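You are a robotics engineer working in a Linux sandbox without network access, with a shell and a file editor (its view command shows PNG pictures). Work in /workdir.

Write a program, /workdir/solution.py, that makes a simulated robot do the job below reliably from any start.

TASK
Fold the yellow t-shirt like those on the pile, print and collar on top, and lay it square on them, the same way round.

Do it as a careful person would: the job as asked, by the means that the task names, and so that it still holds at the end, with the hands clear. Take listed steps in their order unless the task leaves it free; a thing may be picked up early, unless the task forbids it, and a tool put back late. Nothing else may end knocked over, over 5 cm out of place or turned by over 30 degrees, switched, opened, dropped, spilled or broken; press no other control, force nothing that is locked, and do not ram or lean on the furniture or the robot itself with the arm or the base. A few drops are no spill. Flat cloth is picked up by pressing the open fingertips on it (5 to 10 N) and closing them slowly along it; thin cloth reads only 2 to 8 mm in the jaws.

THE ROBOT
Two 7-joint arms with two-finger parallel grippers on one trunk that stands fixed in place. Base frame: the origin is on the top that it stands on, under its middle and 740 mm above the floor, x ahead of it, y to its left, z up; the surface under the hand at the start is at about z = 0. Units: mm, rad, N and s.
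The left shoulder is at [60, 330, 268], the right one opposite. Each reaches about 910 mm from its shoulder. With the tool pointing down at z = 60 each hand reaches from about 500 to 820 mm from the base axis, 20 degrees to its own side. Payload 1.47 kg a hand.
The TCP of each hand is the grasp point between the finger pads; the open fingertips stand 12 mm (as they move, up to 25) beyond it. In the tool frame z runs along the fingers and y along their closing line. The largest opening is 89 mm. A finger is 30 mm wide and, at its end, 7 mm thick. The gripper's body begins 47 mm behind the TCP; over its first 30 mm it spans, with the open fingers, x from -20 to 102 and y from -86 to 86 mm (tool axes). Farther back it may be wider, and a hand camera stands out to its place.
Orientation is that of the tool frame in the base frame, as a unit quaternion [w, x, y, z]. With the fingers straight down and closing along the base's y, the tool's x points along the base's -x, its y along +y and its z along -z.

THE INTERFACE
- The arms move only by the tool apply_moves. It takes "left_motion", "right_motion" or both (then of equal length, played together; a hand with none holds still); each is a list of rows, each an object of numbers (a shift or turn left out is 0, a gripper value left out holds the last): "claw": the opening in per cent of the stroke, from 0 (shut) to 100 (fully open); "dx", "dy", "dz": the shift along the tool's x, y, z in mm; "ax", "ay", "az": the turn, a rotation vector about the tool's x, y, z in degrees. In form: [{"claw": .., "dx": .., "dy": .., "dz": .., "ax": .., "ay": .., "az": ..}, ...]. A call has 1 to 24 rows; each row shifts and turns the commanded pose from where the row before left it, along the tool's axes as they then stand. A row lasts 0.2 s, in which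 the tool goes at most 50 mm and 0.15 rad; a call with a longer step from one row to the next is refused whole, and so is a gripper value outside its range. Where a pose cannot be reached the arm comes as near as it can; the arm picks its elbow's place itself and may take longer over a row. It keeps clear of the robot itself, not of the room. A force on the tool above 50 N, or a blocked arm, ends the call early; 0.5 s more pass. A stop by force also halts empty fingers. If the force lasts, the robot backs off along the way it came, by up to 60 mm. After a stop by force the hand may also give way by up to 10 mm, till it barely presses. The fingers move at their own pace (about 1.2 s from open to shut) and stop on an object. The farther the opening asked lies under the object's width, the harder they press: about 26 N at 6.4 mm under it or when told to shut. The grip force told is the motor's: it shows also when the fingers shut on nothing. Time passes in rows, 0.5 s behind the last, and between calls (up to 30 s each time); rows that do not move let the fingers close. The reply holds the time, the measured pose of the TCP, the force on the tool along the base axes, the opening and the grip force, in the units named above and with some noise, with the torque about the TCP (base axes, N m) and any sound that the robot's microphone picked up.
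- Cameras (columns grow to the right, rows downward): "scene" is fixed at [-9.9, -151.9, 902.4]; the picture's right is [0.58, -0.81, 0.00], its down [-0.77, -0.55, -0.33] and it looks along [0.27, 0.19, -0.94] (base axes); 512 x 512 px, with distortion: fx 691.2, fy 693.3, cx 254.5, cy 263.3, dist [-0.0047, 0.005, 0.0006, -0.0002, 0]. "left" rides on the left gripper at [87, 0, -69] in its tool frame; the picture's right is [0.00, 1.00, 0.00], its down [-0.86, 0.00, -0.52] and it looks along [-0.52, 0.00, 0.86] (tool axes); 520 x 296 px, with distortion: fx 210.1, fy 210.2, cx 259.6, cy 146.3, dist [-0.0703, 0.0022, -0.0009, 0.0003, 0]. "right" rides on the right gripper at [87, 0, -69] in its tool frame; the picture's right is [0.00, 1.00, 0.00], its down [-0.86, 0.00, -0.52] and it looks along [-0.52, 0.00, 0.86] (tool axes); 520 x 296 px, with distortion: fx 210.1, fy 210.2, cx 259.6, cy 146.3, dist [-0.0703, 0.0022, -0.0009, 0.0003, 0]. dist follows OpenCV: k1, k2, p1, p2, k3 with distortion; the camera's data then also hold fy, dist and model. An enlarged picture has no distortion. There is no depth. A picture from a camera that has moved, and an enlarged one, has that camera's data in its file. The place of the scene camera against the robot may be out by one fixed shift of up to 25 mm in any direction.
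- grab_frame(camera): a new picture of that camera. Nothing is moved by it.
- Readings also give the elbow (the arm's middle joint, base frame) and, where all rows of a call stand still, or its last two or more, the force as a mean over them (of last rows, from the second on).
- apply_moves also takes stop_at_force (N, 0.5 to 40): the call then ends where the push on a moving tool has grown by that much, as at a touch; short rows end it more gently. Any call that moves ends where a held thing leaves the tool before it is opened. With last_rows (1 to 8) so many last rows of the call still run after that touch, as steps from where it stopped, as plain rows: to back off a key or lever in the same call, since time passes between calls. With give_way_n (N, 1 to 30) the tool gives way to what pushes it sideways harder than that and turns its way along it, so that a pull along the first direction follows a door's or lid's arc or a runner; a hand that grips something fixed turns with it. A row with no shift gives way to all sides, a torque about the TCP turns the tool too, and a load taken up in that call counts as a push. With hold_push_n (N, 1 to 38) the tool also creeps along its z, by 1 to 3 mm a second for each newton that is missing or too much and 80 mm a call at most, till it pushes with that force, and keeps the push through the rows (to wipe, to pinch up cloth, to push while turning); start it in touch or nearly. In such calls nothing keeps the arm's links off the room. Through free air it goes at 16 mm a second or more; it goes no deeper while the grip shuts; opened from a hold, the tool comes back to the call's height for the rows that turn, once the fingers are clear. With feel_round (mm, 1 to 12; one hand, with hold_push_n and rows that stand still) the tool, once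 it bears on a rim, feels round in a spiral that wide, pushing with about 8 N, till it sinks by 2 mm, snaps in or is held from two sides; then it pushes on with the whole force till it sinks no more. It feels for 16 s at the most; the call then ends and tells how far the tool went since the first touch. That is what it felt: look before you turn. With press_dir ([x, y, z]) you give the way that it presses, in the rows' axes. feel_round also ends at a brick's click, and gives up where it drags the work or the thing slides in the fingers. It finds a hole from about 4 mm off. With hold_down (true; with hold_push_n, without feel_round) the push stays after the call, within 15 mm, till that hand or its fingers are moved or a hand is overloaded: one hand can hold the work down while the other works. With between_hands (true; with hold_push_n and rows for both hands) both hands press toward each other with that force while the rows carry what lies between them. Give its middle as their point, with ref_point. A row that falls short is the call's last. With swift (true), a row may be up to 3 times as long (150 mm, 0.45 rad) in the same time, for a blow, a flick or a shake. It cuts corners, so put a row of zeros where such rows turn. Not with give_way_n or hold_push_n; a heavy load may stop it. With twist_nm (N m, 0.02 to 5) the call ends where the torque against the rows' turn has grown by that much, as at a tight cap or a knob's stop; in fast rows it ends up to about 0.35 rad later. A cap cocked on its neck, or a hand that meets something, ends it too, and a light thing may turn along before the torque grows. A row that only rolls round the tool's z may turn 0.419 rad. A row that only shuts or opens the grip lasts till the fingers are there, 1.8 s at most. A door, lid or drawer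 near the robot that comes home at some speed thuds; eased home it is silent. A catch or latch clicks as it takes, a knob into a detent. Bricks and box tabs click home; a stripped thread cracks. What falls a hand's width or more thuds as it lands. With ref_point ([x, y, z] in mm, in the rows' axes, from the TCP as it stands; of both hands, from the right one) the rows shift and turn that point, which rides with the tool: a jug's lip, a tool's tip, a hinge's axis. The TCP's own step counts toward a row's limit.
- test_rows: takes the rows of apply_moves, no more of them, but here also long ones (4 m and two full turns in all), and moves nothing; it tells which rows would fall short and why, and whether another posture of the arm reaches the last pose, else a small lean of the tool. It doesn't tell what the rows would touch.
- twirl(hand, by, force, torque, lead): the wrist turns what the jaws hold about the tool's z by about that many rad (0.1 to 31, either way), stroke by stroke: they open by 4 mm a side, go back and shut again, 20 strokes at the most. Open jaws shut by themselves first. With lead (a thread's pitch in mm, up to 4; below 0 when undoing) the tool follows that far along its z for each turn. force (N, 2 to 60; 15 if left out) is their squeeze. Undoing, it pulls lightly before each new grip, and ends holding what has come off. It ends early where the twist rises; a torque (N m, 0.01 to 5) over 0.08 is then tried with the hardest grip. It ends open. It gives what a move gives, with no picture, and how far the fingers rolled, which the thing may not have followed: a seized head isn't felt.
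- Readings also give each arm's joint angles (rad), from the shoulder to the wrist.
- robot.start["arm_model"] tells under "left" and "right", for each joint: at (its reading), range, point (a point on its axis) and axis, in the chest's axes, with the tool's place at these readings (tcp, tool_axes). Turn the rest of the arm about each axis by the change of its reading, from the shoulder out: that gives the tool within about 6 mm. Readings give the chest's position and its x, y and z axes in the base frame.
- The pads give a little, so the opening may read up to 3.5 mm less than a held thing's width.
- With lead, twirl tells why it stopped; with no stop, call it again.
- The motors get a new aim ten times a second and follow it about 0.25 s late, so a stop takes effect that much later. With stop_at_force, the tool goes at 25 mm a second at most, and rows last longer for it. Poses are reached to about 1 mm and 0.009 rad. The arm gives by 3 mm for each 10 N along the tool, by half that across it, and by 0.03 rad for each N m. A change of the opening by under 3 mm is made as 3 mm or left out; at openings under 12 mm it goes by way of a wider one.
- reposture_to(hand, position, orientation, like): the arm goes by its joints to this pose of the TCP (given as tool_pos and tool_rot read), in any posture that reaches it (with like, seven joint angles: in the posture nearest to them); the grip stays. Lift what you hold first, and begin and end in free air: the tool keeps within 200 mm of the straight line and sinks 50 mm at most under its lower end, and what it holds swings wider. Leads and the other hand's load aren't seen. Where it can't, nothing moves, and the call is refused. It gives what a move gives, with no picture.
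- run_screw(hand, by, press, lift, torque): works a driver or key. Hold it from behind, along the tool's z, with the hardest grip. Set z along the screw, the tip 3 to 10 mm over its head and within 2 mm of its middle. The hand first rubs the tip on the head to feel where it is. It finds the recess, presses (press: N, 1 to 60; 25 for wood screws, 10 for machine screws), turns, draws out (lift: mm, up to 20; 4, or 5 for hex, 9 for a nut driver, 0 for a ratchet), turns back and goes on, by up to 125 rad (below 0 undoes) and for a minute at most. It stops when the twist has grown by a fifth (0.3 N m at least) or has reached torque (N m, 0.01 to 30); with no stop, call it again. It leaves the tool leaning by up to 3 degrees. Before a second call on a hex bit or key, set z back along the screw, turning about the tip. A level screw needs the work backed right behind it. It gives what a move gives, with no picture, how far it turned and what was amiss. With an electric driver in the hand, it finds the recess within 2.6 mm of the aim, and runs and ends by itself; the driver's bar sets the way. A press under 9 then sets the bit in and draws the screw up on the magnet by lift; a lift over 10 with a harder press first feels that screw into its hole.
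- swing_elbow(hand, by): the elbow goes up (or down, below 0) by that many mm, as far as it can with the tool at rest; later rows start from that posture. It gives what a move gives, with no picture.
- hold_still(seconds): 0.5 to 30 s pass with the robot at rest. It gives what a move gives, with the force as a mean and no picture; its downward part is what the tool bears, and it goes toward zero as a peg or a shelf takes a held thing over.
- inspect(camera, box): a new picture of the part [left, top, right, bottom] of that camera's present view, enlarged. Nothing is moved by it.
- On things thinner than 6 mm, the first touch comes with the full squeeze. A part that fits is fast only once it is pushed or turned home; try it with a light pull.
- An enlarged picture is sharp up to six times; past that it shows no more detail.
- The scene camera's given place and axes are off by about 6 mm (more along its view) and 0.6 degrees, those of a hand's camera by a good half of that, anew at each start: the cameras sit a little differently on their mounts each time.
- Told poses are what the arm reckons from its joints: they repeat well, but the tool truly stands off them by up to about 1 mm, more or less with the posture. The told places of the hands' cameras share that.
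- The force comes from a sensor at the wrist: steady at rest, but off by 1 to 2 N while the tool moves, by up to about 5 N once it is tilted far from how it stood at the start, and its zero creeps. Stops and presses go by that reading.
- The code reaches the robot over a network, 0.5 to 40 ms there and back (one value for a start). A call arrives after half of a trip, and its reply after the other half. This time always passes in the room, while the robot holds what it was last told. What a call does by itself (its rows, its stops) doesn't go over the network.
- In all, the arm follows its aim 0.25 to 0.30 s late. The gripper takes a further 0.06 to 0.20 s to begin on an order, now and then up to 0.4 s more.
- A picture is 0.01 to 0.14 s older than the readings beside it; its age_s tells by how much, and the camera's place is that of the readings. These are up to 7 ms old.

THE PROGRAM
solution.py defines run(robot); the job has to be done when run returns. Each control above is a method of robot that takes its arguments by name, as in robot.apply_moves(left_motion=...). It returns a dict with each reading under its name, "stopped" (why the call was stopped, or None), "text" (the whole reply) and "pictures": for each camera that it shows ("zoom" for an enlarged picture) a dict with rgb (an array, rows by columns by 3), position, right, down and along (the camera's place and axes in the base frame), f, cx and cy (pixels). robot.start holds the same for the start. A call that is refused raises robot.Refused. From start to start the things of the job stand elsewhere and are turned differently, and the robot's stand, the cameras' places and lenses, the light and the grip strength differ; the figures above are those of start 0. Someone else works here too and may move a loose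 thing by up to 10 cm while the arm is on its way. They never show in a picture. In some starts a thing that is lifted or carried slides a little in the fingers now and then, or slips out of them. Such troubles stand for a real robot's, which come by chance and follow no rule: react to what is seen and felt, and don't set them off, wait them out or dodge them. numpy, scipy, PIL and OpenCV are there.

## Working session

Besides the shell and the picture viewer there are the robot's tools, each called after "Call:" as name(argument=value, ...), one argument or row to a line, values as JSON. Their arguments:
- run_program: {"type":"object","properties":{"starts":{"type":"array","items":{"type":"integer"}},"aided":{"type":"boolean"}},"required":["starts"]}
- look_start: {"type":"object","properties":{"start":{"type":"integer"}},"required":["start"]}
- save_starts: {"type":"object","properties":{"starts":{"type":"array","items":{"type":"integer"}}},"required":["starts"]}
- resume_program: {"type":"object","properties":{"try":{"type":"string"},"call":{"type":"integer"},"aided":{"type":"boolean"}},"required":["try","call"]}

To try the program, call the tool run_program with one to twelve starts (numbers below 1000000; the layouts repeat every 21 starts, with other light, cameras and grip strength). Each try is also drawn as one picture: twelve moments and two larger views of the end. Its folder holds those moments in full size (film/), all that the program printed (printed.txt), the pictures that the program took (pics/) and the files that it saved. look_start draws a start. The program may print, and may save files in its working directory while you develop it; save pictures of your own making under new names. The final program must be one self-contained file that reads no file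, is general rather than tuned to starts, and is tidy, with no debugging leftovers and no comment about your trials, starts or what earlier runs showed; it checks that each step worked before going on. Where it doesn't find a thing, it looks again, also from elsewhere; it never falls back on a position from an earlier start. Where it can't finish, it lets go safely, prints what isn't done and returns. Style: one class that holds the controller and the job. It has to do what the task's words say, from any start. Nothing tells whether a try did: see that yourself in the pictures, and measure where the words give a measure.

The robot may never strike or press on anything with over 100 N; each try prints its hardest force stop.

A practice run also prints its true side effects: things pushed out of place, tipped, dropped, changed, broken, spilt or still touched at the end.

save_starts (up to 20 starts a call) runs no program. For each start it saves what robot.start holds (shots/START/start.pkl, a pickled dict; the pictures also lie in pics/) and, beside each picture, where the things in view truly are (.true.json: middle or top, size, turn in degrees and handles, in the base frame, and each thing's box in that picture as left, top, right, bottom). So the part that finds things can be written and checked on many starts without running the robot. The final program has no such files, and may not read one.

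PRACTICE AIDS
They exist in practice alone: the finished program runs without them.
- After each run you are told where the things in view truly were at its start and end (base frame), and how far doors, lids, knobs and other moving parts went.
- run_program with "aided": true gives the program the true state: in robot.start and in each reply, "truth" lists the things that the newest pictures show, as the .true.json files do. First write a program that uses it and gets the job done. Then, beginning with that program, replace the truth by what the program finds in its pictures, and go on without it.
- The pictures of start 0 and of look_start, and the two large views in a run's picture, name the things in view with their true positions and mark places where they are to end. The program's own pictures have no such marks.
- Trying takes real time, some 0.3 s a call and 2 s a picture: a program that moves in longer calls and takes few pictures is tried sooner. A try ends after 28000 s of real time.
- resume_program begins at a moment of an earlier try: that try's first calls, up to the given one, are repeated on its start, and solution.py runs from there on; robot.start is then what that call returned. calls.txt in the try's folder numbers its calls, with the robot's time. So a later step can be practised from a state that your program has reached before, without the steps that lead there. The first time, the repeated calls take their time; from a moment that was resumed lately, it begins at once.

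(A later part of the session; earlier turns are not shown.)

View /workdir/tmp/a.png

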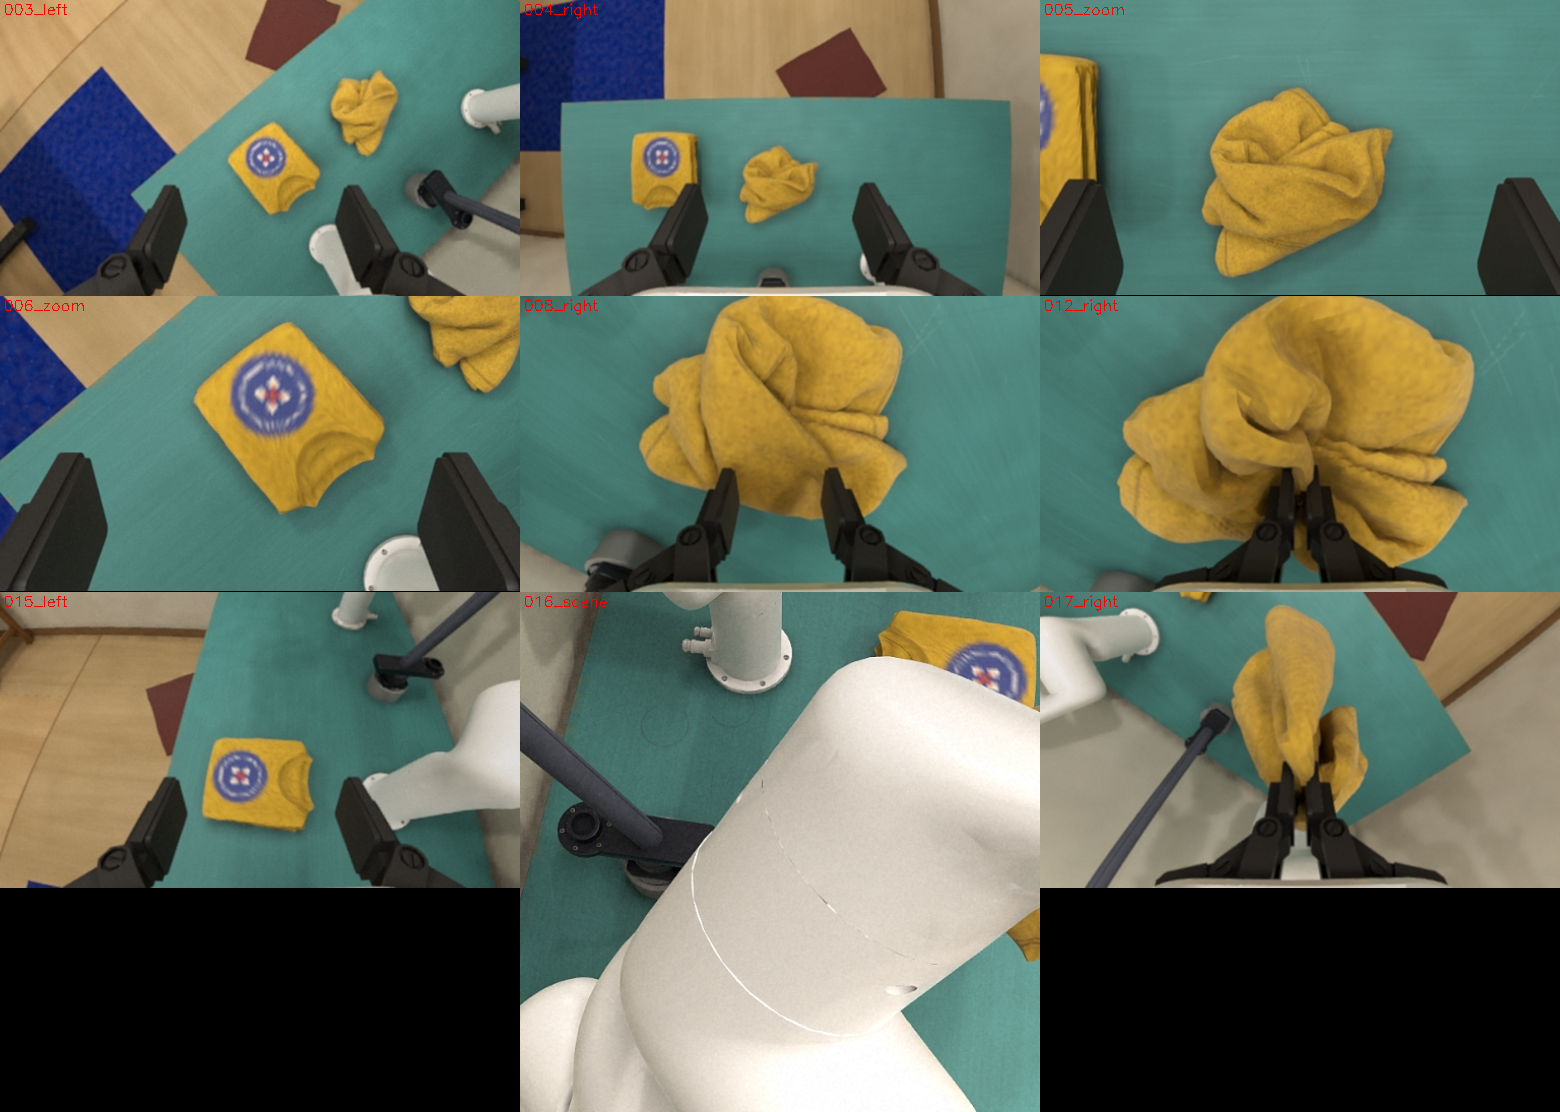

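Call:
run_program(
  starts=[0,1,2,3,4,5,6,7,9,10,13,14],
  aided=true,
)

```text
start 0: the program ran to its end; ended at 31 s after 27 calls; force stops 6, the hardest at 50 N; side effects: kid tee is still touched; picture: runs/006_start0/film.png
truly, at the start (base frame, mm): yellow t-shirt middle [197.0, -81.0, 26.0], its own corners (two of the hem, then the upper outer ends) [[213.0, -91.0, 1.0], [191.0, -28.0, 1.0], [176.0, 11.0, 5.0], [248.0, -166.0, 1.0]], the middle of its top edge [218.0, 32.0, 1.0], 24% lying open; folded yellow t-shirt middle [265.0, -425.0, 52.0], turned -96.0 degrees; folded yellow t-shirt middle [270.0, -424.0, 31.0], turned -95.0 degrees; folded yellow t-shirt middle [264.0, -432.0, 10.0], turned -97.0 degrees
truly, at the end (base frame, mm): yellow t-shirt middle [203.0, -93.0, 195.0], its own corners (two of the hem, then the upper outer ends) [[215.0, -122.0, 33.0], [216.0, -88.0, 33.0], [152.0, -65.0, 173.0], [272.0, -127.0, 156.0]], the middle of its top edge [201.0, -22.0, 165.0], 14% lying open; folded yellow t-shirt middle [274.0, -392.0, 52.0], turned -94.0 degrees; folded yellow t-shirt middle [278.0, -393.0, 31.0], turned -94.0 degrees; folded yellow t-shirt middle [272.0, -398.0, 10.0], turned -97.0 degrees
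): the force on the tool passed its limit at 50 N (the readings are from after the stop); the commanded pose is now the measured one']
[27s t=13.3]  l:[380, 220, 520, 0, 31, 0] F[0.1, 0.5, -0.1] o88.9 r:[307, -328, 66, 0, 1, -1] F[-1.1, 1.0, 3.2] o88.9
      ['stops so far: 3, the hardest at 50 N']
CAL 75 [306.8, -328.4, 66.2] [-1.0, 0.9, 3.3] 88.9
[33s t=15.3]  l:[380, 220, 520, 0, 31, 0] F[0.1, 0.4, 0.0] o88.9 r:[308, -330, 63, 0, 1, -2] F[0.8, 1.7, 2.3] o73.3
      ['stops so far: 4, the hardest at 50 N', 'stopped in row 2 (right hand): the force on the tool passed its limit at 50 N (the readings are from after the stop); the commanded pose is now the measured one']
[36s t=16.1]  l:[380, 220, 520, 0, 31, 0] F[0.1, 0.6, -0.1] o88.9 r:[307, -330, 64, -1, 0, -2] F[-0.7, 2.0, 3.3] o88.5
      ['stops so far: 4, the hardest at 50 N']
CAL 50 [307.3, -330.3, 63.5] [-1.2, 1.9, 3.7] 88.1
[44s t=18.1]  l:[380, 220, 520, 0, 31, 0] F[0.2, 0.6, -0.1] o88.9 r:[308, -331, 60, -1, 1, -2] F[0.7, 0.2, 0.4] o85.4
      ['stops so far: 5, the hardest at 50 N', 'stopped in row 2 (right hand): the force on the tool passed its limit at 50 N (the readings are from after the stop); the commanded pose is now the measured one']
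[47s t=19.0]  l:[380, 220, 520, 0, 31, 0] F[0.2, 0.5, -0.2] o88.9 r:[308, -331, 62, -1, 1, -2] F[-1.1, 1.6, 4.1] o87.8
      ['stops so far: 5, the hardest at 50 N']
CAL 30 [307.8, -331.5, 61.8] [-1.8, 1.8, 4.4] 87.4
[54s t=21.1]  l:[380, 220, 520, 0, 31, 0] F[0.0, 0.5, -0.4] o88.9 r:[310, -333, 56, -1, 0, -1] F[-0.4, 2.7, 4.7] o85.0
      ['stops so far: 6, the hardest at 50 N', 'stopped in row 2 (right hand): the force on the tool passed its limit at 50 N (the readings are from after the stop); the commanded pose is now the measured one']
[58s t=22.2]  l:[380, 220, 520, 0, 31, 0] F[0.0, 0.4, 0.0] o88.9 r:[310, -333, 57, -1, 1, -2] F[-1.2, 0.3, 6.6] o86.2
      ['stops so far: 6, the hardest at 50 N']
CAL 0 [309.9, -333.6, 57.1] [-1.7, 0.5, 7.2] 86.2
[66s t=24.6]  l:[380, 220, 520, 0, 31, 0] F[0.0, 0.5, -0.2] o88.9 r:[299, -332, 198, 0, 0, 0] F[-0.1, -0.2, 0.3] o86.6
      ['stops so far: 6, the hardest at 50 N']
[70s t=26.3]  l:[380, 220, 520, 0, 31, 0] F[0.2, 0.5, -0.2] o88.9 r:[195, -83, 101, 0, 0, 0] F[0.5, 0.0, 0.5] o53.0
      ['stops so far: 6, the hardest at 50 N']
[196s t=30.7]  l:[380, 220, 520, 0, 31, 0] F[-0.1, 0.5, -0.1] o88.9 r:[194, -85, 300, 0, 0, 1] F[-0.4, 0.2, -0.4] o7.4
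      ['stops so far: 6, the hardest at 50 N']
1798355249.2973764

start 1: the program ran to its end; ended at 40 s after 27 calls; force stops 0; side effects: kid tee is still touched; picture: runs/006_start1/film.png
truly, at the start (base frame, mm): yellow t-shirt middle [215.0, 195.0, 26.0], its own corners (two of the hem, then the upper outer ends) [[233.0, 189.0, 1.0], [197.0, 245.0, 1.0], [174.0, 281.0, 5.0], [284.0, 124.0, 1.0]], the middle of its top edge [210.0, 310.0, 1.0], 24% lying open; folded yellow t-shirt middle [204.0, -80.0, 52.0], turned -104.0 degrees; folded yellow t-shirt middle [210.0, -82.0, 31.0], turned -103.0 degrees; folded yellow t-shirt middle [203.0, -85.0, 10.0], turned -105.0 degrees
truly, at the end (base frame, mm): yellow t-shirt middle [223.0, 192.0, 201.0], its own corners (two of the hem, then the upper outer ends) [[245.0, 150.0, 38.0], [261.0, 202.0, 44.0], [179.0, 210.0, 178.0], [291.0, 171.0, 167.0]], the middle of its top edge [213.0, 260.0, 167.0], 12% lying open; folded yellow t-shirt middle [204.0, -80.0, 52.0], turned -104.0 degrees; folded yellow t-shirt middle [210.0, -82.0, 31.0], turned -103.0 degrees; folded yellow t-shirt middle [203.0, -85.0, 10.0], turned -105.0 degrees
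, 1.361, 0.127]
left_elbow: [-106.1, 287.9, 511.0]
right_tool_pos: [380.2, -220.1, 519.7]
right_tool_rot: [0.0, 0.964, 0.001, 0.266]
right_wrist_force: [0.4, 1.1, 0.2]
right_wrist_torque: [-0.16, 0.07, -0.07]
right_opening: 88.7
right_finger_force: 0.0
right_joint angles: [0.093, -0.738, 0.195, 1.998, -0.007, 1.349, 0.269]
right_elbow: [-99.0, -335.0, 519.2]
left joints allow a turn about the tool's z of: [4.014, -3.665]
right joints allow a turn about the tool's z of: [3.665, -4.014]
chest position: [-0.0, 0.1, 268.1]
chest axes: [[1.0, 0.0, 0.0], [0.0, 1.0, 0.0], [0.0, 0.0, 1.0]]
[10s t=9.0]  l:[380, 221, 521, 0, 31, 0] F[0.1, 0.0, -0.1] o88.7 r:[300, -331, 39, 0, 0, 0] F[0.1, -0.1, 0.1] o88.7
[12s t=10.5]  l:[380, 221, 521, 0, 31, 0] F[0.1, -0.2, -0.1] o88.7 r:[300, -331, 32, 0, 0, 0] F[-0.1, 0.2, 0.1] o88.7
[13s t=12.8]  l:[380, 221, 521, 0, 31, 0] F[0.2, -0.1, -0.1] o88.7 r:[301, -330, 12, 0, 0, 0] F[-0.7, -0.5, 1.4] o88.7
CAL 100 [301.0, -330.4, 12.4] [-0.3, -0.6, 1.2] 88.7
[17s t=15.4]  l:[380, 221, 521, 0, 31, 0] F[0.0, -0.2, 0.0] o88.7 r:[299, -330, 32, 0, 0, 0] F[-0.1, 0.0, -0.1] o66.7
[19s t=17.2]  l:[380, 221, 521, 0, 31, 0] F[0.1, -0.1, 0.0] o88.7 r:[299, -330, 20, 0, 0, 0] F[-0.2, 0.3, 1.0] o66.7
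CAL 75 [299.2, -329.6, 19.6] [-0.2, 0.4, 0.9] 66.7
[23s t=19.8]  l:[380, 221, 521, 0, 31, 0] F[0.2, 0.0, 0.0] o88.7 r:[300, -330, 32, 0, 0, 0] F[-0.1, 0.0, -0.1] o44.1
[24s t=21.3]  l:[380, 221, 521, 0, 31, 0] F[0.2, -0.1, 0.0] o88.7 r:[300, -330, 24, 0, 0, 0] F[-0.2, -0.2, 1.3] o44.1
CAL 50 [299.8, -329.7, 23.9] [-0.7, -0.2, 1.1] 44.1
[27s t=23.9]  l:[380, 221, 521, 0, 31, 0] F[0.2, 0.0, 0.1] o88.7 r:[300, -330, 32, 0, 0, 0] F[-0.1, -0.2, 0.0] o26.7
[30s t=25.3]  l:[380, 221, 521, 0, 31, 0] F[0.3, -0.1, 0.0] o88.7 r:[300, -330, 25, 0, 0, 0] F[-0.2, 0.0, 0.9] o27.3
CAL 30 [300.5, -330.4, 25.1] [-0.2, -0.1, 0.5] 27.3
[33s t=27.9]  l:[380, 221, 521, 0, 31, 0] F[0.2, 0.1, 0.0] o88.7 r:[300, -330, 32, 0, 0, 0] F[-0.1, 0.1, 0.0] o0.0
[34s t=29.4]  l:[380, 221, 521, 0, 31, 0] F[0.1, 0.0, 0.0] o88.7 r:[300, -330, 24, 0, 0, 0] F[-0.4, 0.2, 0.7] o0.0
CAL 0 [299.7, -330.3, 24.3] [-0.1, 0.0, 0.2] 0.0
[39s t=31.8]  l:[380, 221, 520, 0, 31, 0] F[0.1, 0.0, 0.0] o88.7 r:[300, -330, 199, 0, 0, 0] F[0.0, 0.2, 0.0] o0.0
[44s t=34.3]  l:[215, 197, 100, 0, 0, 0] F[0.2, -0.2, 0.2] o52.8 r:[300, -330, 200, 0, 0, 0] F[-0.2, 0.2, 0.1] o0.0
[191s t=39.6]  l:[214, 196, 301, 0, 0, 0] F[0.3, -0.1, -0.5] o9.6 r:[300, -330, 199, 0, 0, 0] F[-0.3, 0.3, -0.1] o0.0
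1798355221.961416

start 2: the program ran to its end; ended at 39 s after 27 calls; force stops 0; side effects: kid tee is still touched; picture: runs/006_start2/film.png
truly, at the start (base frame, mm): yellow t-shirt middle [349.0, 244.0, 26.0], its own corners (two of the hem, then the upper outer ends) [[335.0, 256.0, 1.0], [348.0, 190.0, 1.0], [356.0, 149.0, 5.0], [312.0, 335.0, 1.0]], the middle of its top edge [311.0, 135.0, 1.0], 24% lying open; folded yellow t-shirt middle [221.0, 534.0, 52.0], turned 91.0 degrees; folded yellow t-shirt middle [213.0, 528.0, 31.0], turned 92.0 degrees; folded yellow t-shirt middle [221.0, 536.0, 10.0], turned 89.0 degrees
truly, at the end (base frame, mm): yellow t-shirt middle [340.0, 247.0, 179.0], its own corners (two of the hem, then the upper outer ends) [[358.0, 251.0, 29.0], [353.0, 218.0, 28.0], [327.0, 222.0, 96.0], [290.0, 303.0, 143.0]], the middle of its top edge [304.0, 171.0, 162.0], 15% lying open; folded yellow t-shirt middle [221.0, 534.0, 52.0], turned 91.0 degrees; folded yellow t-shirt middle [213.0, 528.0, 31.0], turned 92.0 degrees; folded yellow t-shirt middle [221.0, 536.0, 10.0], turned 89.0 degrees

      ['hardest press of base, trunk or arm so far: 67 N', 'stops so far: 1']
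CAL 100 [299.8, -329.9, 12.3] [0.3, 0.1, 0.5] 88.7
[18s t=15.3]  l:[380, 219, 520, 0, 31, 0] F[-0.7, 0.0, 0.0] o88.7 r:[300, -330, 32, 0, 0, 0] F[-0.1, -0.1, 0.1] o66.7
      ['hardest press of base, trunk or arm so far: 67 N', 'stops so far: 1']
[20s t=17.1]  l:[380, 219, 520, 0, 31, 0] F[-0.7, 0.0, -0.1] o88.7 r:[300, -330, 19, 0, 0, 0] F[0.1, 0.2, 0.9] o66.7
      ['hardest press of base, trunk or arm so far: 67 N', 'stops so far: 1']
CAL 75 [300.4, -330.0, 19.4] [0.4, 0.1, 0.9] 66.7
[24s t=19.8]  l:[380, 219, 520, 0, 31, 0] F[-0.7, 0.0, -0.1] o88.7 r:[300, -330, 31, 0, 0, 0] F[0.1, -0.2, 0.1] o44.1
      ['hardest press of base, trunk or arm so far: 67 N', 'stops so far: 1']
[26s t=21.2]  l:[380, 219, 520, 0, 31, 0] F[-0.8, 0.0, -0.2] o88.7 r:[300, -330, 24, 0, 0, 0] F[0.0, -0.3, 0.5] o44.1
      ['hardest press of base, trunk or arm so far: 67 N', 'stops so far: 1']
CAL 50 [299.9, -330.1, 23.8] [-0.1, -0.2, 0.4] 44.1
[30s t=23.9]  l:[380, 219, 520, 0, 31, 0] F[-0.7, 0.0, -0.2] o88.7 r:[300, -330, 32, 0, 0, 0] F[0.0, -0.3, 0.3] o26.7
      ['hardest press of base, trunk or arm so far: 67 N', 'stops so far: 1']
[31s t=25.3]  l:[380, 219, 520, 0, 31, 0] F[-0.8, 0.0, -0.2] o88.7 r:[300, -330, 25, 0, 0, 0] F[0.3, 0.0, 1.2] o26.7
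      ['hardest press of base, trunk or arm so far: 67 N', 'stops so far: 1']
CAL 30 [300.1, -330.1, 25.1] [0.2, 0.0, 0.7] 26.7
[35s t=27.9]  l:[380, 219, 520, 0, 31, 0] F[-0.6, 0.0, -0.1] o88.7 r:[300, -330, 32, 0, 0, 0] F[0.0, 0.2, 0.1] o0.0
      ['hardest press of base, trunk or arm so far: 67 N', 'stops so far: 1']
[37s t=29.4]  l:[380, 219, 520, 0, 31, 0] F[-0.7, 0.0, -0.1] o88.7 r:[300, -330, 24, 0, 0, 0] F[0.3, -0.1, 1.2] o0.0
      ['hardest press of base, trunk or arm so far: 67 N', 'stops so far: 1']
CAL 0 [299.8, -329.9, 24.3] [0.0, -0.3, 0.6] 0.0
[41s t=32.0]  l:[380, 219, 520, 0, 31, 0] F[-0.7, -0.1, 0.2] o88.7 r:[300, -330, 200, 0, 0, 0] F[-0.2, -0.2, 0.0] o0.0
      ['hardest press of base, trunk or arm so far: 67 N', 'stops so far: 1']
[49s t=34.5]  l:[349, 244, 100, 0, 0, 0] F[-0.4, -0.2, 0.3] o52.8 r:[300, -330, 200, 0, 0, 0] F[0.0, -0.1, 0.0] o0.0
      ['hardest press of base, trunk or arm so far: 67 N', 'stops so far: 1']
[174s t=39.0]  l:[349, 244, 300, 0, 0, 0] F[-0.3, -0.3, -0.5] o6.7 r:[300, -330, 200, 0, 0, 0] F[0.0, 0.0, 0.1] o0.0
      ['hardest press of base, trunk or arm so far: 67 N', 'stops so far: 1']
1798355231.9966328

start 3: the program ran to its end; ended at 38 s after 27 calls; force stops 0; side effects: kid tee is still touched; picture: runs/006_start3/film.png
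truly, at the start (base frame, mm): yellow t-shirt middle [253.0, 15.0, 26.0], its own corners (two of the hem, then the upper outer ends) [[235.0, 18.0, 1.0], [281.0, -31.0, 1.0], [310.0, -61.0, 5.0], [172.0, 72.0, 1.0]], the middle of its top edge [280.0, -97.0, 1.0], 24% lying open; folded yellow t-shirt middle [318.0, 348.0, 52.0], turned 111.0 degrees; folded yellow t-shirt middle [315.0, 344.0, 31.0], turned 112.0 degrees; folded yellow t-shirt middle [318.0, 349.0, 10.0], turned 109.0 degrees
truly, at the end (base frame, mm): yellow t-shirt middle [249.0, 17.0, 212.0], its own corners (two of the hem, then the upper outer ends) [[223.0, 51.0, 38.0], [283.0, 18.0, 146.0], [315.0, -5.0, 198.0], [177.0, 31.0, 166.0]], the middle of its top edge [284.0, -46.0, 169.0], 14% lying open; folded yellow t-shirt middle [318.0, 348.0, 52.0], turned 111.0 degrees; folded yellow t-shirt middle [315.0, 344.0, 31.0], turned 112.0 degrees; folded yellow t-shirt middle [318.0, 349.0, 10.0], turned 109.0 degrees
 0, 31, 0] F[-0.4, -0.9, 0.4] o88.7 r:[371, -251, 389, 0, 22, 0] F[-0.1, -0.1, 0.2] o88.7
      ['the right upper arm leant on something, up to 25 N', 'stops so far: 1', 'stopped in row 5 (right hand): the arm was blocked (upper arm on something outside); the commanded pose is now the measured one']
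[12s t=10.4]  l:[381, 220, 520, 0, 31, 0] F[-0.4, -0.9, 0.6] o88.7 r:[300, -330, 32, 0, 0, 0] F[0.0, -0.1, 0.2] o88.7
      ['the right upper arm leant on something, up to 20 N', 'stops so far: 1']
[15s t=12.7]  l:[381, 220, 520, 0, 31, 0] F[-0.5, -0.9, 0.4] o88.7 r:[301, -330, 12, 0, 0, 0] F[0.3, 0.0, 1.0] o88.7
      ['stops so far: 1']
CAL 100 [300.6, -330.0, 12.4] [0.3, 0.2, 1.1] 88.7
[19s t=15.3]  l:[381, 220, 520, 0, 31, 0] F[-0.4, -1.0, 0.4] o88.7 r:[300, -330, 32, 0, 0, 0] F[0.0, 0.0, -0.1] o66.9
      ['stops so far: 1']
[20s t=17.1]  l:[381, 220, 520, 0, 31, 0] F[-0.3, -0.9, 0.4] o88.7 r:[300, -330, 20, 0, 0, 0] F[-0.4, -0.4, 1.3] o67.3
      ['stops so far: 1']
CAL 75 [300.1, -329.6, 19.6] [0.0, -0.4, 0.9] 66.9
[24s t=19.6]  l:[381, 220, 520, 0, 31, 0] F[-0.5, -0.9, 0.3] o88.7 r:[300, -330, 32, 0, 0, 0] F[-0.1, -0.1, 0.0] o44.1
      ['stops so far: 1']
[26s t=21.1]  l:[381, 220, 520, 0, 31, 0] F[-0.4, -1.1, 0.3] o88.7 r:[300, -331, 24, 0, 0, 0] F[0.2, -0.2, 0.9] o44.1
      ['stops so far: 1']
CAL 50 [299.6, -330.7, 23.6] [0.1, 0.0, 0.7] 44.1
[30s t=23.7]  l:[381, 220, 520, 0, 31, 0] F[-0.3, -0.8, 0.3] o88.7 r:[299, -330, 32, 0, 0, 0] F[-0.1, -0.1, 0.1] o26.8
      ['stops so far: 1']
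[31s t=25.1]  l:[381, 220, 520, 0, 31, 0] F[-0.3, -0.9, 0.3] o88.7 r:[300, -330, 25, 0, 0, 0] F[-0.2, -0.1, 1.0] o27.2
      ['stops so far: 1']
CAL 30 [299.7, -330.1, 25.2] [-0.2, -0.1, 0.8] 27.2
[35s t=27.7]  l:[381, 220, 520, 0, 31, 0] F[-0.3, -1.1, 0.4] o88.7 r:[300, -329, 32, 0, 0, 0] F[0.0, -0.1, 0.1] o0.0
      ['stops so far: 1']
[37s t=29.1]  l:[381, 220, 520, 0, 31, 0] F[-0.2, -1.0, 0.4] o88.7 r:[301, -329, 24, 0, 0, 0] F[-0.1, -0.1, 0.9] o0.0
      ['stops so far: 1']
CAL 0 [300.8, -329.2, 24.3] [0.1, -0.2, 0.4] 0.0
[41s t=31.5]  l:[381, 220, 520, 0, 31, 0] F[-0.3, -1.0, 0.4] o88.7 r:[299, -330, 200, 0, 0, 0] F[0.2, -0.1, 0.1] o0.0
      ['stops so far: 1']
[47s t=33.7]  l:[381, 220, 520, 0, 31, 0] F[-0.2, -0.9, 0.4] o88.7 r:[250, 15, 99, 0, 0, 0] F[0.1, 0.1, 0.0] o53.2
      ['stops so far: 1']
[174s t=37.8]  l:[381, 220, 520, 0, 31, 0] F[-0.3, -0.9, 0.4] o88.7 r:[251, 15, 298, 0, 0, 0] F[-0.1, -0.3, -0.4] o10.8
      ['stops so far: 1']
1798355228.7360713

start 4: the program ran to its end; ended at 39 s after 27 calls; force stops 0; side effects: kid tee is still touched; picture: runs/006_start4/film.png
truly, at the start (base frame, mm): yellow t-shirt middle [306.0, -7.0, 26.0], its own corners (two of the hem, then the upper outer ends) [[288.0, -4.0, 1.0], [331.0, -55.0, 1.0], [358.0, -87.0, 5.0], [229.0, 54.0, 1.0]], the middle of its top edge [326.0, -121.0, 1.0], 24% lying open; folded yellow t-shirt middle [351.0, 310.0, 52.0], turned 89.0 degrees; folded yellow t-shirt middle [344.0, 305.0, 31.0], turned 90.0 degrees; folded yellow t-shirt middle [351.0, 314.0, 10.0], turned 88.0 degrees
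truly, at the end (base frame, mm): yellow t-shirt middle [300.0, -5.0, 196.0], its own corners (two of the hem, then the upper outer ends) [[273.0, 40.0, 31.0], [268.0, -12.0, 37.0], [359.0, -21.0, 185.0], [235.0, 6.0, 158.0]], the middle of its top edge [329.0, -70.0, 165.0], 14% lying open; folded yellow t-shirt middle [351.0, 310.0, 52.0], turned 89.0 degrees; folded yellow t-shirt middle [344.0, 305.0, 31.0], turned 90.0 degrees; folded yellow t-shirt middle [351.0, 314.0, 10.0], turned 88.0 degrees
7, 0.278]
left_elbow: [-100.9, 334.0, 517.9]
right_tool_pos: [379.9, -220.3, 519.9]
right_tool_rot: [-0.001, 0.964, 0.001, 0.266]
right_wrist_force: [0.1, -0.2, -0.1]
right_wrist_torque: [0.03, 0.01, -0.01]
right_opening: 88.8
right_finger_force: 0.1
right_joint angles: [0.372, -0.714, 0.061, 1.993, -0.176, 1.367, 0.419]
right_elbow: [-82.9, -382.0, 523.8]
left joints allow a turn about the tool's z of: [4.014, -3.665]
right joints allow a turn about the tool's z of: [3.665, -4.014]
chest position: [0.0, 0.1, 268.0]
chest axes: [[1.0, 0.0, 0.0], [0.0, 1.0, 0.0], [0.0, 0.0, 1.0]]
[11s t=8.1]  l:[379, 220, 520, 0, 31, 0] F[0.0, 0.1, -0.2] o88.8 r:[300, -331, 39, 0, 0, 0] F[-0.4, -0.4, 0.2] o88.8
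[12s t=9.6]  l:[379, 220, 520, 0, 31, 0] F[0.0, 0.1, -0.2] o88.8 r:[300, -331, 32, 0, 0, 0] F[-0.2, -0.1, 0.0] o88.8
[14s t=11.9]  l:[379, 220, 520, 0, 31, 0] F[-0.1, 0.2, 0.0] o88.8 r:[300, -330, 12, 0, 0, 0] F[-0.4, -0.4, 1.7] o88.8
CAL 100 [300.2, -330.5, 12.4] [-0.4, -0.6, 1.5] 88.8
[19s t=14.6]  l:[379, 220, 520, 0, 31, 0] F[-0.1, 0.3, -0.1] o88.8 r:[300, -331, 32, 0, 0, 0] F[-0.2, -0.1, 0.0] o66.9
[20s t=16.3]  l:[379, 220, 520, 0, 31, 0] F[0.0, 0.1, -0.1] o88.8 r:[300, -330, 20, 0, 0, 0] F[-0.4, 0.5, 1.4] o66.9
CAL 75 [300.4, -330.5, 19.7] [0.1, 0.6, 1.1] 66.9
[25s t=18.9]  l:[379, 220, 520, 0, 31, 0] F[0.1, 0.3, -0.2] o88.8 r:[299, -330, 32, 0, 0, 0] F[-0.2, 0.0, 0.0] o44.1
[26s t=20.4]  l:[379, 220, 520, 0, 31, 0] F[0.0, 0.1, -0.2] o88.8 r:[299, -330, 24, 0, 0, 0] F[-0.8, -0.1, 0.9] o44.1
CAL 50 [299.3, -330.4, 23.9] [-0.4, -0.1, 0.6] 44.1
[30s t=23.0]  l:[379, 220, 520, 0, 31, 0] F[0.0, 0.2, -0.2] o88.8 r:[300, -330, 32, 0, 0, 0] F[-0.2, 0.0, 0.1] o26.7
[32s t=24.5]  l:[379, 220, 520, 0, 31, 0] F[-0.1, 0.1, -0.3] o88.8 r:[301, -330, 25, 0, 0, 0] F[-0.3, 0.2, 0.7] o27.3
CAL 30 [300.7, -329.9, 25.4] [-0.1, 0.1, 0.7] 27.3
[36s t=27.1]  l:[379, 220, 520, 0, 31, 0] F[0.1, 0.3, -0.1] o88.8 r:[299, -329, 32, 0, 0, 0] F[0.0, -0.1, 0.0] o0.0
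[38s t=28.6]  l:[379, 220, 520, 0, 31, 0] F[-0.1, 0.2, -0.2] o88.8 r:[300, -329, 24, 0, 0, 0] F[0.0, 0.0, 0.3] o0.0
CAL 0 [299.7, -329.2, 24.4] [0.1, -0.2, 0.3] 0.0
[42s t=31.0]  l:[379, 220, 520, 0, 31, 0] F[-0.1, 0.2, -0.2] o88.8 r:[300, -330, 199, 0, 0, 0] F[0.0, 0.0, 0.1] o0.0
[54s t=34.0]  l:[379, 220, 520, 0, 31, 0] F[-0.1, 0.2, -0.1] o88.8 r:[306, -8, 101, 0, 0, 0] F[-0.1, -0.1, 0.1] o52.8
[182s t=38.8]  l:[379, 220, 520, 0, 31, 0] F[-0.1, 0.2, 0.0] o88.8 r:[306, -7, 300, 0, 0, 0] F[-0.1, 0.1, -0.6] o9.6
1798355238.94812

start 5: the program ran to its end; ended at 41 s after 27 calls; force stops 0; side effects: kid tee is still touched; picture: runs/006_start5/film.png
truly, at the start (base frame, mm): yellow t-shirt middle [321.0, -74.0, 26.0], its own corners (two of the hem, then the upper outer ends) [[305.0, -64.0, 1.0], [327.0, -127.0, 1.0], [342.0, -166.0, 5.0], [270.0, 11.0, 1.0]], the middle of its top edge [300.0, -187.0, 1.0], 24% lying open; folded yellow t-shirt middle [326.0, 253.0, 52.0], turned 120.0 degrees; folded yellow t-shirt middle [324.0, 251.0, 31.0], turned 121.0 degrees; folded yellow t-shirt middle [326.0, 259.0, 10.0], turned 119.0 degrees
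truly, at the end (base frame, mm): yellow t-shirt middle [311.0, -72.0, 190.0], its own corners (two of the hem, then the upper outer ends) [[306.0, -56.0, 28.0], [293.0, -89.0, 30.0], [354.0, -99.0, 152.0], [245.0, -34.0, 155.0]], the middle of its top edge [304.0, -153.0, 167.0], 13% lying open; folded yellow t-shirt middle [326.0, 253.0, 52.0], turned 120.0 degrees; folded yellow t-shirt middle [324.0, 251.0, 31.0], turned 121.0 degrees; folded yellow t-shirt middle [326.0, 259.0, 10.0], turned 119.0 degrees
0.363]
left_elbow: [-91.1, 362.8, 522.1]
right_tool_pos: [379.4, -220.0, 519.8]
right_tool_rot: [-0.003, 0.964, -0.002, 0.266]
right_wrist_force: [0.3, -0.6, 0.0]
right_wrist_torque: [0.07, 0.06, 0.06]
right_opening: 88.9
right_finger_force: 0.1
right_joint angles: [0.532, -0.712, -0.016, 1.99, -0.269, 1.389, 0.508]
right_elbow: [-70.1, -408.0, 524.0]
left joints allow a turn about the tool's z of: [4.014, -3.665]
right joints allow a turn about the tool's z of: [3.665, -4.189]
chest position: [0.0, -0.0, 268.1]
chest axes: [[1.0, 0.0, 0.0], [0.0, 1.0, 0.0], [0.0, 0.0, 1.0]]
[10s t=8.2]  l:[380, 220, 520, 0, 31, 0] F[0.0, 0.0, 0.0] o88.9 r:[299, -330, 40, 0, 0, 0] F[0.0, -0.3, 0.1] o88.9
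[11s t=9.8]  l:[380, 220, 520, 0, 31, 0] F[-0.3, 0.0, -0.3] o88.9 r:[300, -330, 32, 0, 0, 0] F[-0.2, -0.2, 0.0] o88.9
[13s t=12.1]  l:[380, 220, 520, 0, 31, 0] F[-0.1, 0.0, -0.1] o88.9 r:[300, -330, 12, 0, 0, 0] F[-0.5, -0.1, 1.5] o88.9
CAL 100 [300.2, -330.1, 12.3] [-0.1, -0.1, 1.0] 88.9
[17s t=14.8]  l:[380, 220, 520, 0, 31, 0] F[0.0, 0.2, 0.0] o88.9 r:[299, -330, 32, 0, 0, 0] F[-0.4, -0.1, -0.3] o66.9
[19s t=16.6]  l:[380, 220, 520, 0, 31, 0] F[0.0, -0.1, 0.0] o88.9 r:[300, -330, 19, 0, 0, 0] F[-0.3, 0.0, 0.7] o66.9
CAL 75 [299.5, -329.7, 19.4] [-0.1, 0.4, 0.8] 66.9
[23s t=19.3]  l:[380, 220, 520, 0, 31, 0] F[-0.2, 0.0, -0.1] o88.9 r:[300, -330, 32, 0, 0, 0] F[-0.2, -0.1, 0.0] o44.0
[24s t=20.8]  l:[380, 220, 520, 0, 31, 0] F[-0.2, 0.2, 0.0] o88.9 r:[300, -330, 24, 0, 0, 0] F[-0.4, -0.2, -0.2] o44.0
CAL 50 [299.6, -329.8, 23.6] [-0.1, -0.2, -0.2] 44.0
[27s t=23.4]  l:[380, 220, 520, 0, 31, 0] F[0.0, 0.1, -0.1] o88.9 r:[300, -331, 32, 0, 0, 0] F[-0.6, 0.1, -0.2] o26.8
[29s t=24.8]  l:[380, 220, 520, 0, 31, 0] F[0.0, 0.0, 0.1] o88.9 r:[300, -330, 25, 0, 0, 0] F[0.1, -0.1, 0.6] o26.8
CAL 30 [300.2, -330.1, 25.2] [0.0, -0.1, 0.1] 26.8
[33s t=27.5]  l:[380, 220, 520, 0, 31, 0] F[0.2, -0.1, 0.1] o88.9 r:[300, -330, 32, 0, 0, 0] F[0.1, -0.1, 0.1] o0.0
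[34s t=29.0]  l:[380, 220, 520, 0, 31, 0] F[0.2, 0.3, 0.0] o88.9 r:[300, -330, 24, 0, 0, 0] F[-0.2, 0.2, 0.5] o0.0
CAL 0 [300.2, -330.1, 24.3] [-0.2, 0.0, 0.6] 0.0
[38s t=31.4]  l:[380, 220, 520, 0, 31, 0] F[0.0, 0.2, 0.1] o88.9 r:[299, -329, 200, 0, 0, 0] F[-0.1, -0.1, -0.3] o0.0
[47s t=33.4]  l:[380, 220, 520, 0, 31, 0] F[0.1, 0.0, 0.1] o88.9 r:[320, -73, 98, 0, 0, 0] F[-0.5, -0.1, -0.2] o53.7
[273s t=41.1]  l:[380, 220, 520, 0, 31, 0] F[0.2, 0.1, 0.2] o88.9 r:[320, -74, 299, 0, 0, 0] F[-0.2, 0.0, -0.8] o7.7
1798355303.7867157

start 6: the program ran to its end; ended at 37 s after 27 calls; force stops 0; side effects: kid tee is still touched; picture: runs/006_start6/film.png
truly, at the start (base frame, mm): yellow t-shirt middle [358.0, 182.0, 26.0], its own corners (two of the hem, then the upper outer ends) [[341.0, 190.0, 1.0], [370.0, 130.0, 1.0], [388.0, 92.0, 5.0], [299.0, 261.0, 1.0]], the middle of its top edge [348.0, 67.0, 1.0], 24% lying open; folded yellow t-shirt middle [218.0, 549.0, 52.0], turned 61.0 degrees; folded yellow t-shirt middle [213.0, 543.0, 31.0], turned 62.0 degrees; folded yellow t-shirt middle [221.0, 546.0, 10.0], turned 59.0 degrees
truly, at the end (base frame, mm): yellow t-shirt middle [348.0, 188.0, 200.0], its own corners (two of the hem, then the upper outer ends) [[336.0, 234.0, 36.0], [316.0, 181.0, 44.0], [380.0, 169.0, 174.0], [286.0, 211.0, 167.0]], the middle of its top edge [344.0, 119.0, 168.0], 14% lying open
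-330, 31, 0, 0, 0] F[0.2, -0.4, 0.8] o88.8
      ['hardest press of base, trunk or arm so far: 31 N']
[13s t=11.7]  l:[379, 220, 520, 0, 31, 0] F[-0.3, 0.0, -0.3] o88.8 r:[300, -330, 12, 0, 0, 0] F[0.0, 0.1, 2.0] o88.8
      ['hardest press of base, trunk or arm so far: 31 N']
CAL 100 [300.3, -329.8, 12.4] [0.4, 0.1, 1.5] 88.8
[17s t=14.3]  l:[379, 220, 520, 0, 31, 0] F[-0.2, -0.1, -0.4] o88.8 r:[300, -330, 32, 0, 0, 0] F[0.0, 0.2, 0.4] o66.7
      ['hardest press of base, trunk or arm so far: 31 N']
[19s t=16.1]  l:[379, 220, 520, 0, 31, 0] F[-0.2, -0.1, -0.4] o88.8 r:[300, -330, 20, 0, 0, 0] F[-0.1, 0.0, 1.6] o66.7
      ['hardest press of base, trunk or arm so far: 31 N']
CAL 75 [300.1, -330.1, 19.6] [0.2, -0.1, 1.6] 66.7
[23s t=18.6]  l:[379, 220, 520, 0, 31, 0] F[-0.1, 0.0, -0.3] o88.8 r:[300, -330, 32, 0, 0, 0] F[-0.2, -0.7, 0.8] o43.9
      ['hardest press of base, trunk or arm so far: 31 N']
[24s t=20.1]  l:[379, 220, 520, 0, 31, 0] F[-0.1, 0.0, -0.4] o88.8 r:[300, -330, 24, 0, 0, 0] F[0.1, -0.2, 0.7] o43.9
      ['hardest press of base, trunk or arm so far: 31 N']
CAL 50 [299.7, -330.2, 23.8] [0.2, -0.2, 1.0] 43.9
[27s t=22.7]  l:[379, 220, 520, 0, 31, 0] F[-0.2, 0.0, -0.3] o88.8 r:[299, -330, 32, 0, 0, 0] F[-0.1, -0.3, 0.5] o26.9
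      ['hardest press of base, trunk or arm so far: 31 N']
[30s t=24.1]  l:[379, 220, 520, 0, 31, 0] F[-0.1, 0.0, -0.4] o88.8 r:[300, -330, 25, 0, 0, 0] F[-0.9, -0.2, 2.0] o16.8
      ['hardest press of base, trunk or arm so far: 31 N']
CAL 30 [299.9, -329.5, 25.2] [-0.4, -0.3, 1.1] 26.5
[33s t=26.7]  l:[379, 220, 520, 0, 31, 0] F[-0.2, 0.0, -0.3] o88.8 r:[299, -330, 32, 0, 0, 0] F[0.0, -0.2, 0.4] o0.0
      ['hardest press of base, trunk or arm so far: 31 N']
[34s t=28.1]  l:[379, 220, 520, 0, 31, 0] F[-0.2, -0.1, -0.2] o88.8 r:[300, -330, 24, 0, 0, 0] F[0.3, -0.3, 1.6] o0.0
      ['hardest press of base, trunk or arm so far: 31 N']
CAL 0 [299.7, -330.4, 24.3] [0.4, -0.3, 1.3] 0.0
[38s t=30.4]  l:[379, 220, 520, 0, 31, 0] F[-0.3, 0.0, -0.3] o88.8 r:[299, -330, 200, 0, 0, 0] F[0.3, -0.2, 0.2] o0.0
      ['hardest press of base, trunk or arm so far: 31 N']
[44s t=32.8]  l:[358, 181, 100, 0, 0, 0] F[-0.6, -0.1, -0.1] o52.9 r:[299, -330, 200, 0, 0, 0] F[0.1, -0.4, 0.4] o0.0
      ['hardest press of base, trunk or arm so far: 31 N']
[167s t=36.9]  l:[358, 182, 300, 0, 0, 0] F[-0.3, 0.0, -0.2] o8.7 r:[299, -330, 200, 0, 0, 0] F[0.0, -0.3, 0.5] o0.0
      ['hardest press of base, trunk or arm so far: 31 N']
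1798355199.5190055

start 7: the program ran to its end; ended at 38 s after 27 calls; force stops 0; side effects: kid tee is still touched; picture: runs/006_start7/film.png
truly, at the start (base frame, mm): yellow t-shirt middle [309.0, 16.0, 26.0], its own corners (two of the hem, then the upper outer ends) [[290.0, 17.0, 1.0], [341.0, -27.0, 1.0], [373.0, -54.0, 5.0], [223.0, 64.0, 1.0]], the middle of its top edge [347.0, -93.0, 1.0], 24% lying open; folded yellow t-shirt middle [326.0, 321.0, 52.0], turned 91.0 degrees; folded yellow t-shirt middle [318.0, 314.0, 31.0], turned 93.0 degrees; folded yellow t-shirt middle [325.0, 323.0, 10.0], turned 90.0 degrees
truly, at the end (base frame, mm): yellow t-shirt middle [298.0, 19.0, 203.0], its own corners (two of the hem, then the upper outer ends) [[262.0, 66.0, 40.0], [250.0, 23.0, 44.0], [376.0, 21.0, 204.0], [226.0, 29.0, 170.0]], the middle of its top edge [350.0, -33.0, 168.0], 13% lying open; folded yellow t-shirt middle [326.0, 321.0, 52.0], turned 91.0 degrees; folded yellow t-shirt middle [318.0, 314.0, 31.0], turned 93.0 degrees; folded yellow t-shirt middle [325.0, 323.0, 10.0], turned 90.0 degrees
 0.183]
left_elbow: [-105.0, 303.1, 514.0]
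right_tool_pos: [379.7, -219.3, 520.4]
right_tool_rot: [0.0, 0.963, -0.003, 0.269]
right_wrist_force: [0.0, 0.0, -0.1]
right_wrist_torque: [0.01, -0.02, 0.0]
right_opening: 88.7
right_finger_force: 0.1
right_joint angles: [0.524, -0.71, -0.007, 1.99, -0.269, 1.386, 0.508]
right_elbow: [-71.1, -406.1, 523.9]
left joints allow a turn about the tool's z of: [4.014, -3.665]
right joints allow a turn about the tool's z of: [3.665, -4.189]
chest position: [-0.1, 0.0, 268.0]
chest axes: [[1.0, 0.0, 0.0], [0.0, 1.0, 0.0], [0.0, 0.0, 1.0]]
[10s t=8.0]  l:[380, 219, 520, 0, 31, 0] F[-0.1, 0.0, -0.1] o88.7 r:[300, -330, 40, 0, 0, 0] F[-0.1, 0.1, 0.2] o88.7
[12s t=9.5]  l:[380, 220, 520, 0, 31, 0] F[0.0, -0.2, -0.4] o88.7 r:[300, -330, 32, 0, 0, 0] F[0.0, -0.2, 0.2] o88.7
[14s t=11.8]  l:[380, 220, 520, 0, 31, 0] F[0.0, 0.0, -0.2] o88.7 r:[300, -330, 13, 0, 0, 0] F[-0.4, -0.4, 0.8] o88.7
CAL 100 [300.3, -330.0, 12.7] [0.2, -0.1, 0.7] 88.7
[18s t=14.3]  l:[380, 219, 520, 0, 31, 0] F[0.0, 0.0, -0.2] o88.7 r:[300, -330, 32, 0, 0, 0] F[0.0, 0.1, -0.3] o66.9
[20s t=16.1]  l:[380, 220, 520, 0, 31, 0] F[-0.2, -0.2, -0.1] o88.7 r:[300, -330, 20, 0, 0, 0] F[0.2, -0.2, 0.9] o66.9
CAL 75 [299.6, -330.0, 19.6] [0.5, -0.2, 0.7] 66.9
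[24s t=18.6]  l:[380, 220, 520, 0, 31, 0] F[-0.1, -0.1, -0.2] o88.7 r:[300, -330, 32, 0, 0, 0] F[0.0, 0.0, -0.1] o44.1
[26s t=20.1]  l:[380, 220, 520, 0, 31, 0] F[0.0, 0.0, -0.4] o88.7 r:[300, -330, 24, 0, 0, 0] F[-0.1, 0.1, 1.1] o44.1
CAL 50 [299.8, -330.2, 23.9] [0.3, 0.0, 0.7] 44.1
[29s t=22.6]  l:[380, 220, 520, 0, 31, 0] F[-0.1, 0.1, -0.2] o88.7 r:[300, -330, 32, 0, 0, 0] F[-0.1, -0.1, -0.2] o26.8
[32s t=24.0]  l:[380, 220, 520, 0, 31, 0] F[0.0, -0.1, -0.3] o88.7 r:[300, -330, 25, 0, 0, 0] F[0.3, 0.1, 0.6] o27.2
CAL 30 [299.7, -330.2, 25.2] [0.2, -0.1, 0.5] 27.2
[35s t=26.5]  l:[380, 220, 520, 0, 31, 0] F[-0.1, 0.1, -0.2] o88.7 r:[301, -330, 32, 0, 0, 0] F[-0.2, -0.1, -0.1] o0.0
[37s t=27.9]  l:[380, 220, 520, 0, 31, 0] F[0.0, 0.2, -0.2] o88.7 r:[301, -329, 24, 0, 0, 0] F[0.1, 0.2, 1.0] o0.0
CAL 0 [300.6, -329.4, 24.5] [0.1, -0.1, 0.1] 0.0
[41s t=30.3]  l:[380, 219, 520, 0, 31, 0] F[0.1, 0.0, -0.2] o88.7 r:[299, -330, 200, 0, 0, 0] F[-0.1, 0.1, -0.4] o0.0
[49s t=33.2]  l:[380, 219, 520, 0, 31, 0] F[-0.2, 0.1, -0.3] o88.7 r:[309, 14, 102, 0, 0, 0] F[-0.1, 0.0, 0.1] o53.6
[187s t=38.3]  l:[380, 219, 520, 0, 31, 0] F[0.0, 0.1, -0.4] o88.7 r:[308, 15, 301, 0, 0, 0] F[0.0, -0.2, -0.7] o10.8
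1798355244.5423567

start 9: the program ran to its end; ended at 41 s after 27 calls; force stops 0; side effects: kid tee is still touched; picture: runs/006_start9/film.png
truly, at the start (base frame, mm): yellow t-shirt middle [291.0, 351.0, 26.0], its own corners (two of the hem, then the upper outer ends) [[277.0, 363.0, 1.0], [288.0, 297.0, 1.0], [295.0, 256.0, 5.0], [256.0, 443.0, 1.0]], the middle of its top edge [249.0, 243.0, 1.0], 24% lying open; folded yellow t-shirt middle [290.0, 692.0, 52.0], turned 75.0 degrees; folded yellow t-shirt middle [285.0, 693.0, 31.0], turned 76.0 degrees; folded yellow t-shirt middle [292.0, 696.0, 10.0], turned 73.0 degrees
truly, at the end (base frame, mm): yellow t-shirt middle [285.0, 353.0, 188.0], its own corners (two of the hem, then the upper outer ends) [[280.0, 363.0, 24.0], [285.0, 321.0, 30.0], [323.0, 315.0, 185.0], [229.0, 392.0, 126.0]], the middle of its top edge [257.0, 279.0, 178.0], 14% lying open; folded yellow t-shirt middle [290.0, 692.0, 52.0], turned 75.0 degrees; folded yellow t-shirt middle [285.0, 693.0, 31.0], turned 76.0 degrees; folded yellow t-shirt middle [292.0, 696.0, 10.0], turned 73.0 degrees
F[-0.1, -0.1, -0.1] o66.8
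      ['hardest press of base, trunk or arm so far: 71 N', 'stops so far: 1']
[21s t=17.5]  l:[380, 220, 520, 0, 31, 0] F[0.2, 0.2, 0.7] o88.8 r:[299, -330, 19, 0, 0, 0] F[0.2, 0.2, 1.6] o66.8
      ['hardest press of base, trunk or arm so far: 71 N', 'stops so far: 1']
CAL 75 [299.2, -330.1, 19.5] [0.1, 0.3, 1.2] 66.8
[25s t=20.1]  l:[380, 220, 520, 0, 31, 0] F[0.2, 0.3, 0.9] o88.8 r:[300, -330, 31, 0, 0, 0] F[0.1, 0.0, -0.2] o44.8
      ['hardest press of base, trunk or arm so far: 71 N', 'stops so far: 1']
[27s t=21.6]  l:[380, 220, 520, 0, 31, 0] F[-0.1, 0.1, 0.7] o88.8 r:[300, -330, 23, 0, 0, 0] F[-0.1, 0.0, 0.9] o44.8
      ['hardest press of base, trunk or arm so far: 71 N', 'stops so far: 1']
CAL 50 [300.3, -329.7, 23.3] [-0.2, 0.0, 0.6] 44.8
[31s t=24.2]  l:[380, 220, 520, 0, 31, 0] F[0.0, 0.0, 0.5] o88.8 r:[300, -331, 32, 0, 0, 0] F[0.1, 0.0, -0.1] o26.8
      ['hardest press of base, trunk or arm so far: 71 N', 'stops so far: 1']
[33s t=25.6]  l:[380, 220, 520, 0, 31, 0] F[0.3, 0.2, 0.6] o88.8 r:[300, -331, 25, 0, 0, 0] F[-0.2, 0.3, 0.8] o26.8
      ['hardest press of base, trunk or arm so far: 71 N', 'stops so far: 1']
CAL 30 [299.7, -330.8, 24.9] [-0.2, -0.1, 0.5] 26.8
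[36s t=28.2]  l:[380, 220, 520, 0, 31, 0] F[0.0, 0.3, 0.6] o88.8 r:[300, -329, 32, 0, 0, 0] F[0.2, 0.2, -0.2] o0.0
      ['hardest press of base, trunk or arm so far: 71 N', 'stops so far: 1']
[39s t=29.7]  l:[380, 220, 520, 0, 31, 0] F[0.1, 0.0, 0.8] o88.8 r:[301, -329, 24, 0, 0, 0] F[0.4, 0.2, 0.7] o0.0
      ['hardest press of base, trunk or arm so far: 71 N', 'stops so far: 1']
CAL 0 [300.5, -329.5, 24.2] [0.1, 0.2, 0.3] 0.0
[43s t=32.3]  l:[380, 220, 520, 0, 31, 0] F[0.3, -0.1, 1.3] o88.8 r:[299, -330, 200, 0, 0, 0] F[0.0, -0.2, -0.2] o0.0
      ['hardest press of base, trunk or arm so far: 71 N', 'stops so far: 1']
[46s t=34.9]  l:[364, 268, 367, 1, 19, 0] F[0.1, 0.1, 0.5] o52.8 r:[299, -330, 200, 0, 0, 0] F[-0.2, -0.1, 0.0] o0.0
      ['the left upper arm leant on something, up to 77 N', 'hardest press of base, trunk or arm so far: 75 N', 'stops so far: 2', 'stopped in row 5 (left hand): the arm was blocked (upper arm on something outside); the commanded pose is now the measured one']
[188s t=41.0]  l:[290, 351, 300, 0, 0, 0] F[-0.4, 0.4, -0.9] o7.6 r:[299, -330, 200, 0, 0, 0] F[0.3, 0.0, 0.0] o0.0
      ['the left upper arm leant on something, up to 12 N', 'hardest press of base, trunk or arm so far: 75 N', 'stops so far: 2']
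1798355246.3728437

start 10: the program ran to its end; ended at 38 s after 27 calls; force stops 0; side effects: kid tee is still touched; picture: runs/006_start10/film.png
truly, at the start (base frame, mm): yellow t-shirt middle [308.0, -216.0, 26.0], its own corners (two of the hem, then the upper outer ends) [[294.0, -203.0, 1.0], [303.0, -269.0, 1.0], [309.0, -311.0, 5.0], [276.0, -123.0, 1.0]], the middle of its top edge [263.0, -322.0, 1.0], 24% lying open; folded yellow t-shirt middle [277.0, 111.0, 52.0], turned 79.0 degrees; folded yellow t-shirt middle [272.0, 115.0, 31.0], turned 80.0 degrees; folded yellow t-shirt middle [278.0, 118.0, 10.0], turned 78.0 degrees
truly, at the end (base frame, mm): yellow t-shirt middle [306.0, -212.0, 213.0], its own corners (two of the hem, then the upper outer ends) [[330.0, -179.0, 44.0], [287.0, -236.0, 146.0], [318.0, -243.0, 170.0], [272.0, -181.0, 154.0]], the middle of its top edge [258.0, -279.0, 168.0], 14% lying open; folded yellow t-shirt middle [277.0, 111.0, 52.0], turned 79.0 degrees; folded yellow t-shirt middle [272.0, 115.0, 31.0], turned 80.0 degrees; folded yellow t-shirt middle [278.0, 118.0, 10.0], turned 78.0 degrees
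0.031, 1.351, 0.248]
left_elbow: [-101.9, 324.0, 517.9]
right_tool_pos: [380.2, -220.3, 520.1]
right_tool_rot: [0.0, 0.963, 0.0, 0.268]
right_wrist_force: [-0.1, 0.0, 0.3]
right_wrist_torque: [-0.01, 0.0, 0.0]
right_opening: 88.8
right_finger_force: 0.1
right_joint angles: [0.08, -0.742, 0.201, 1.998, -0.002, 1.347, 0.267]
right_elbow: [-100.0, -332.1, 518.8]
left joints allow a turn about the tool's z of: [4.014, -3.665]
right joints allow a turn about the tool's z of: [3.665, -4.014]
chest position: [0.0, 0.1, 267.9]
chest axes: [[1.0, 0.0001, 0.0], [-0.0001, 1.0, 0.0], [0.0, 0.0, 1.0]]
[10s t=8.2]  l:[399, 329, 40, 0, 0, 0] F[0.1, -0.2, 0.1] o88.8 r:[380, -220, 520, 0, 31, 0] F[-0.2, 0.0, 0.1] o88.8
[11s t=9.8]  l:[399, 330, 32, 0, 0, 0] F[0.1, -0.2, 0.3] o88.8 r:[380, -220, 520, 0, 31, 0] F[0.2, 0.0, -0.3] o88.8
[13s t=12.2]  l:[400, 330, 12, 0, 0, 0] F[0.3, -0.3, 0.5] o88.8 r:[380, -220, 520, 0, 31, 0] F[0.0, 0.0, 0.0] o88.8
CAL 100 [399.6, 329.7, 12.3] [0.4, -0.3, 0.4] 88.8
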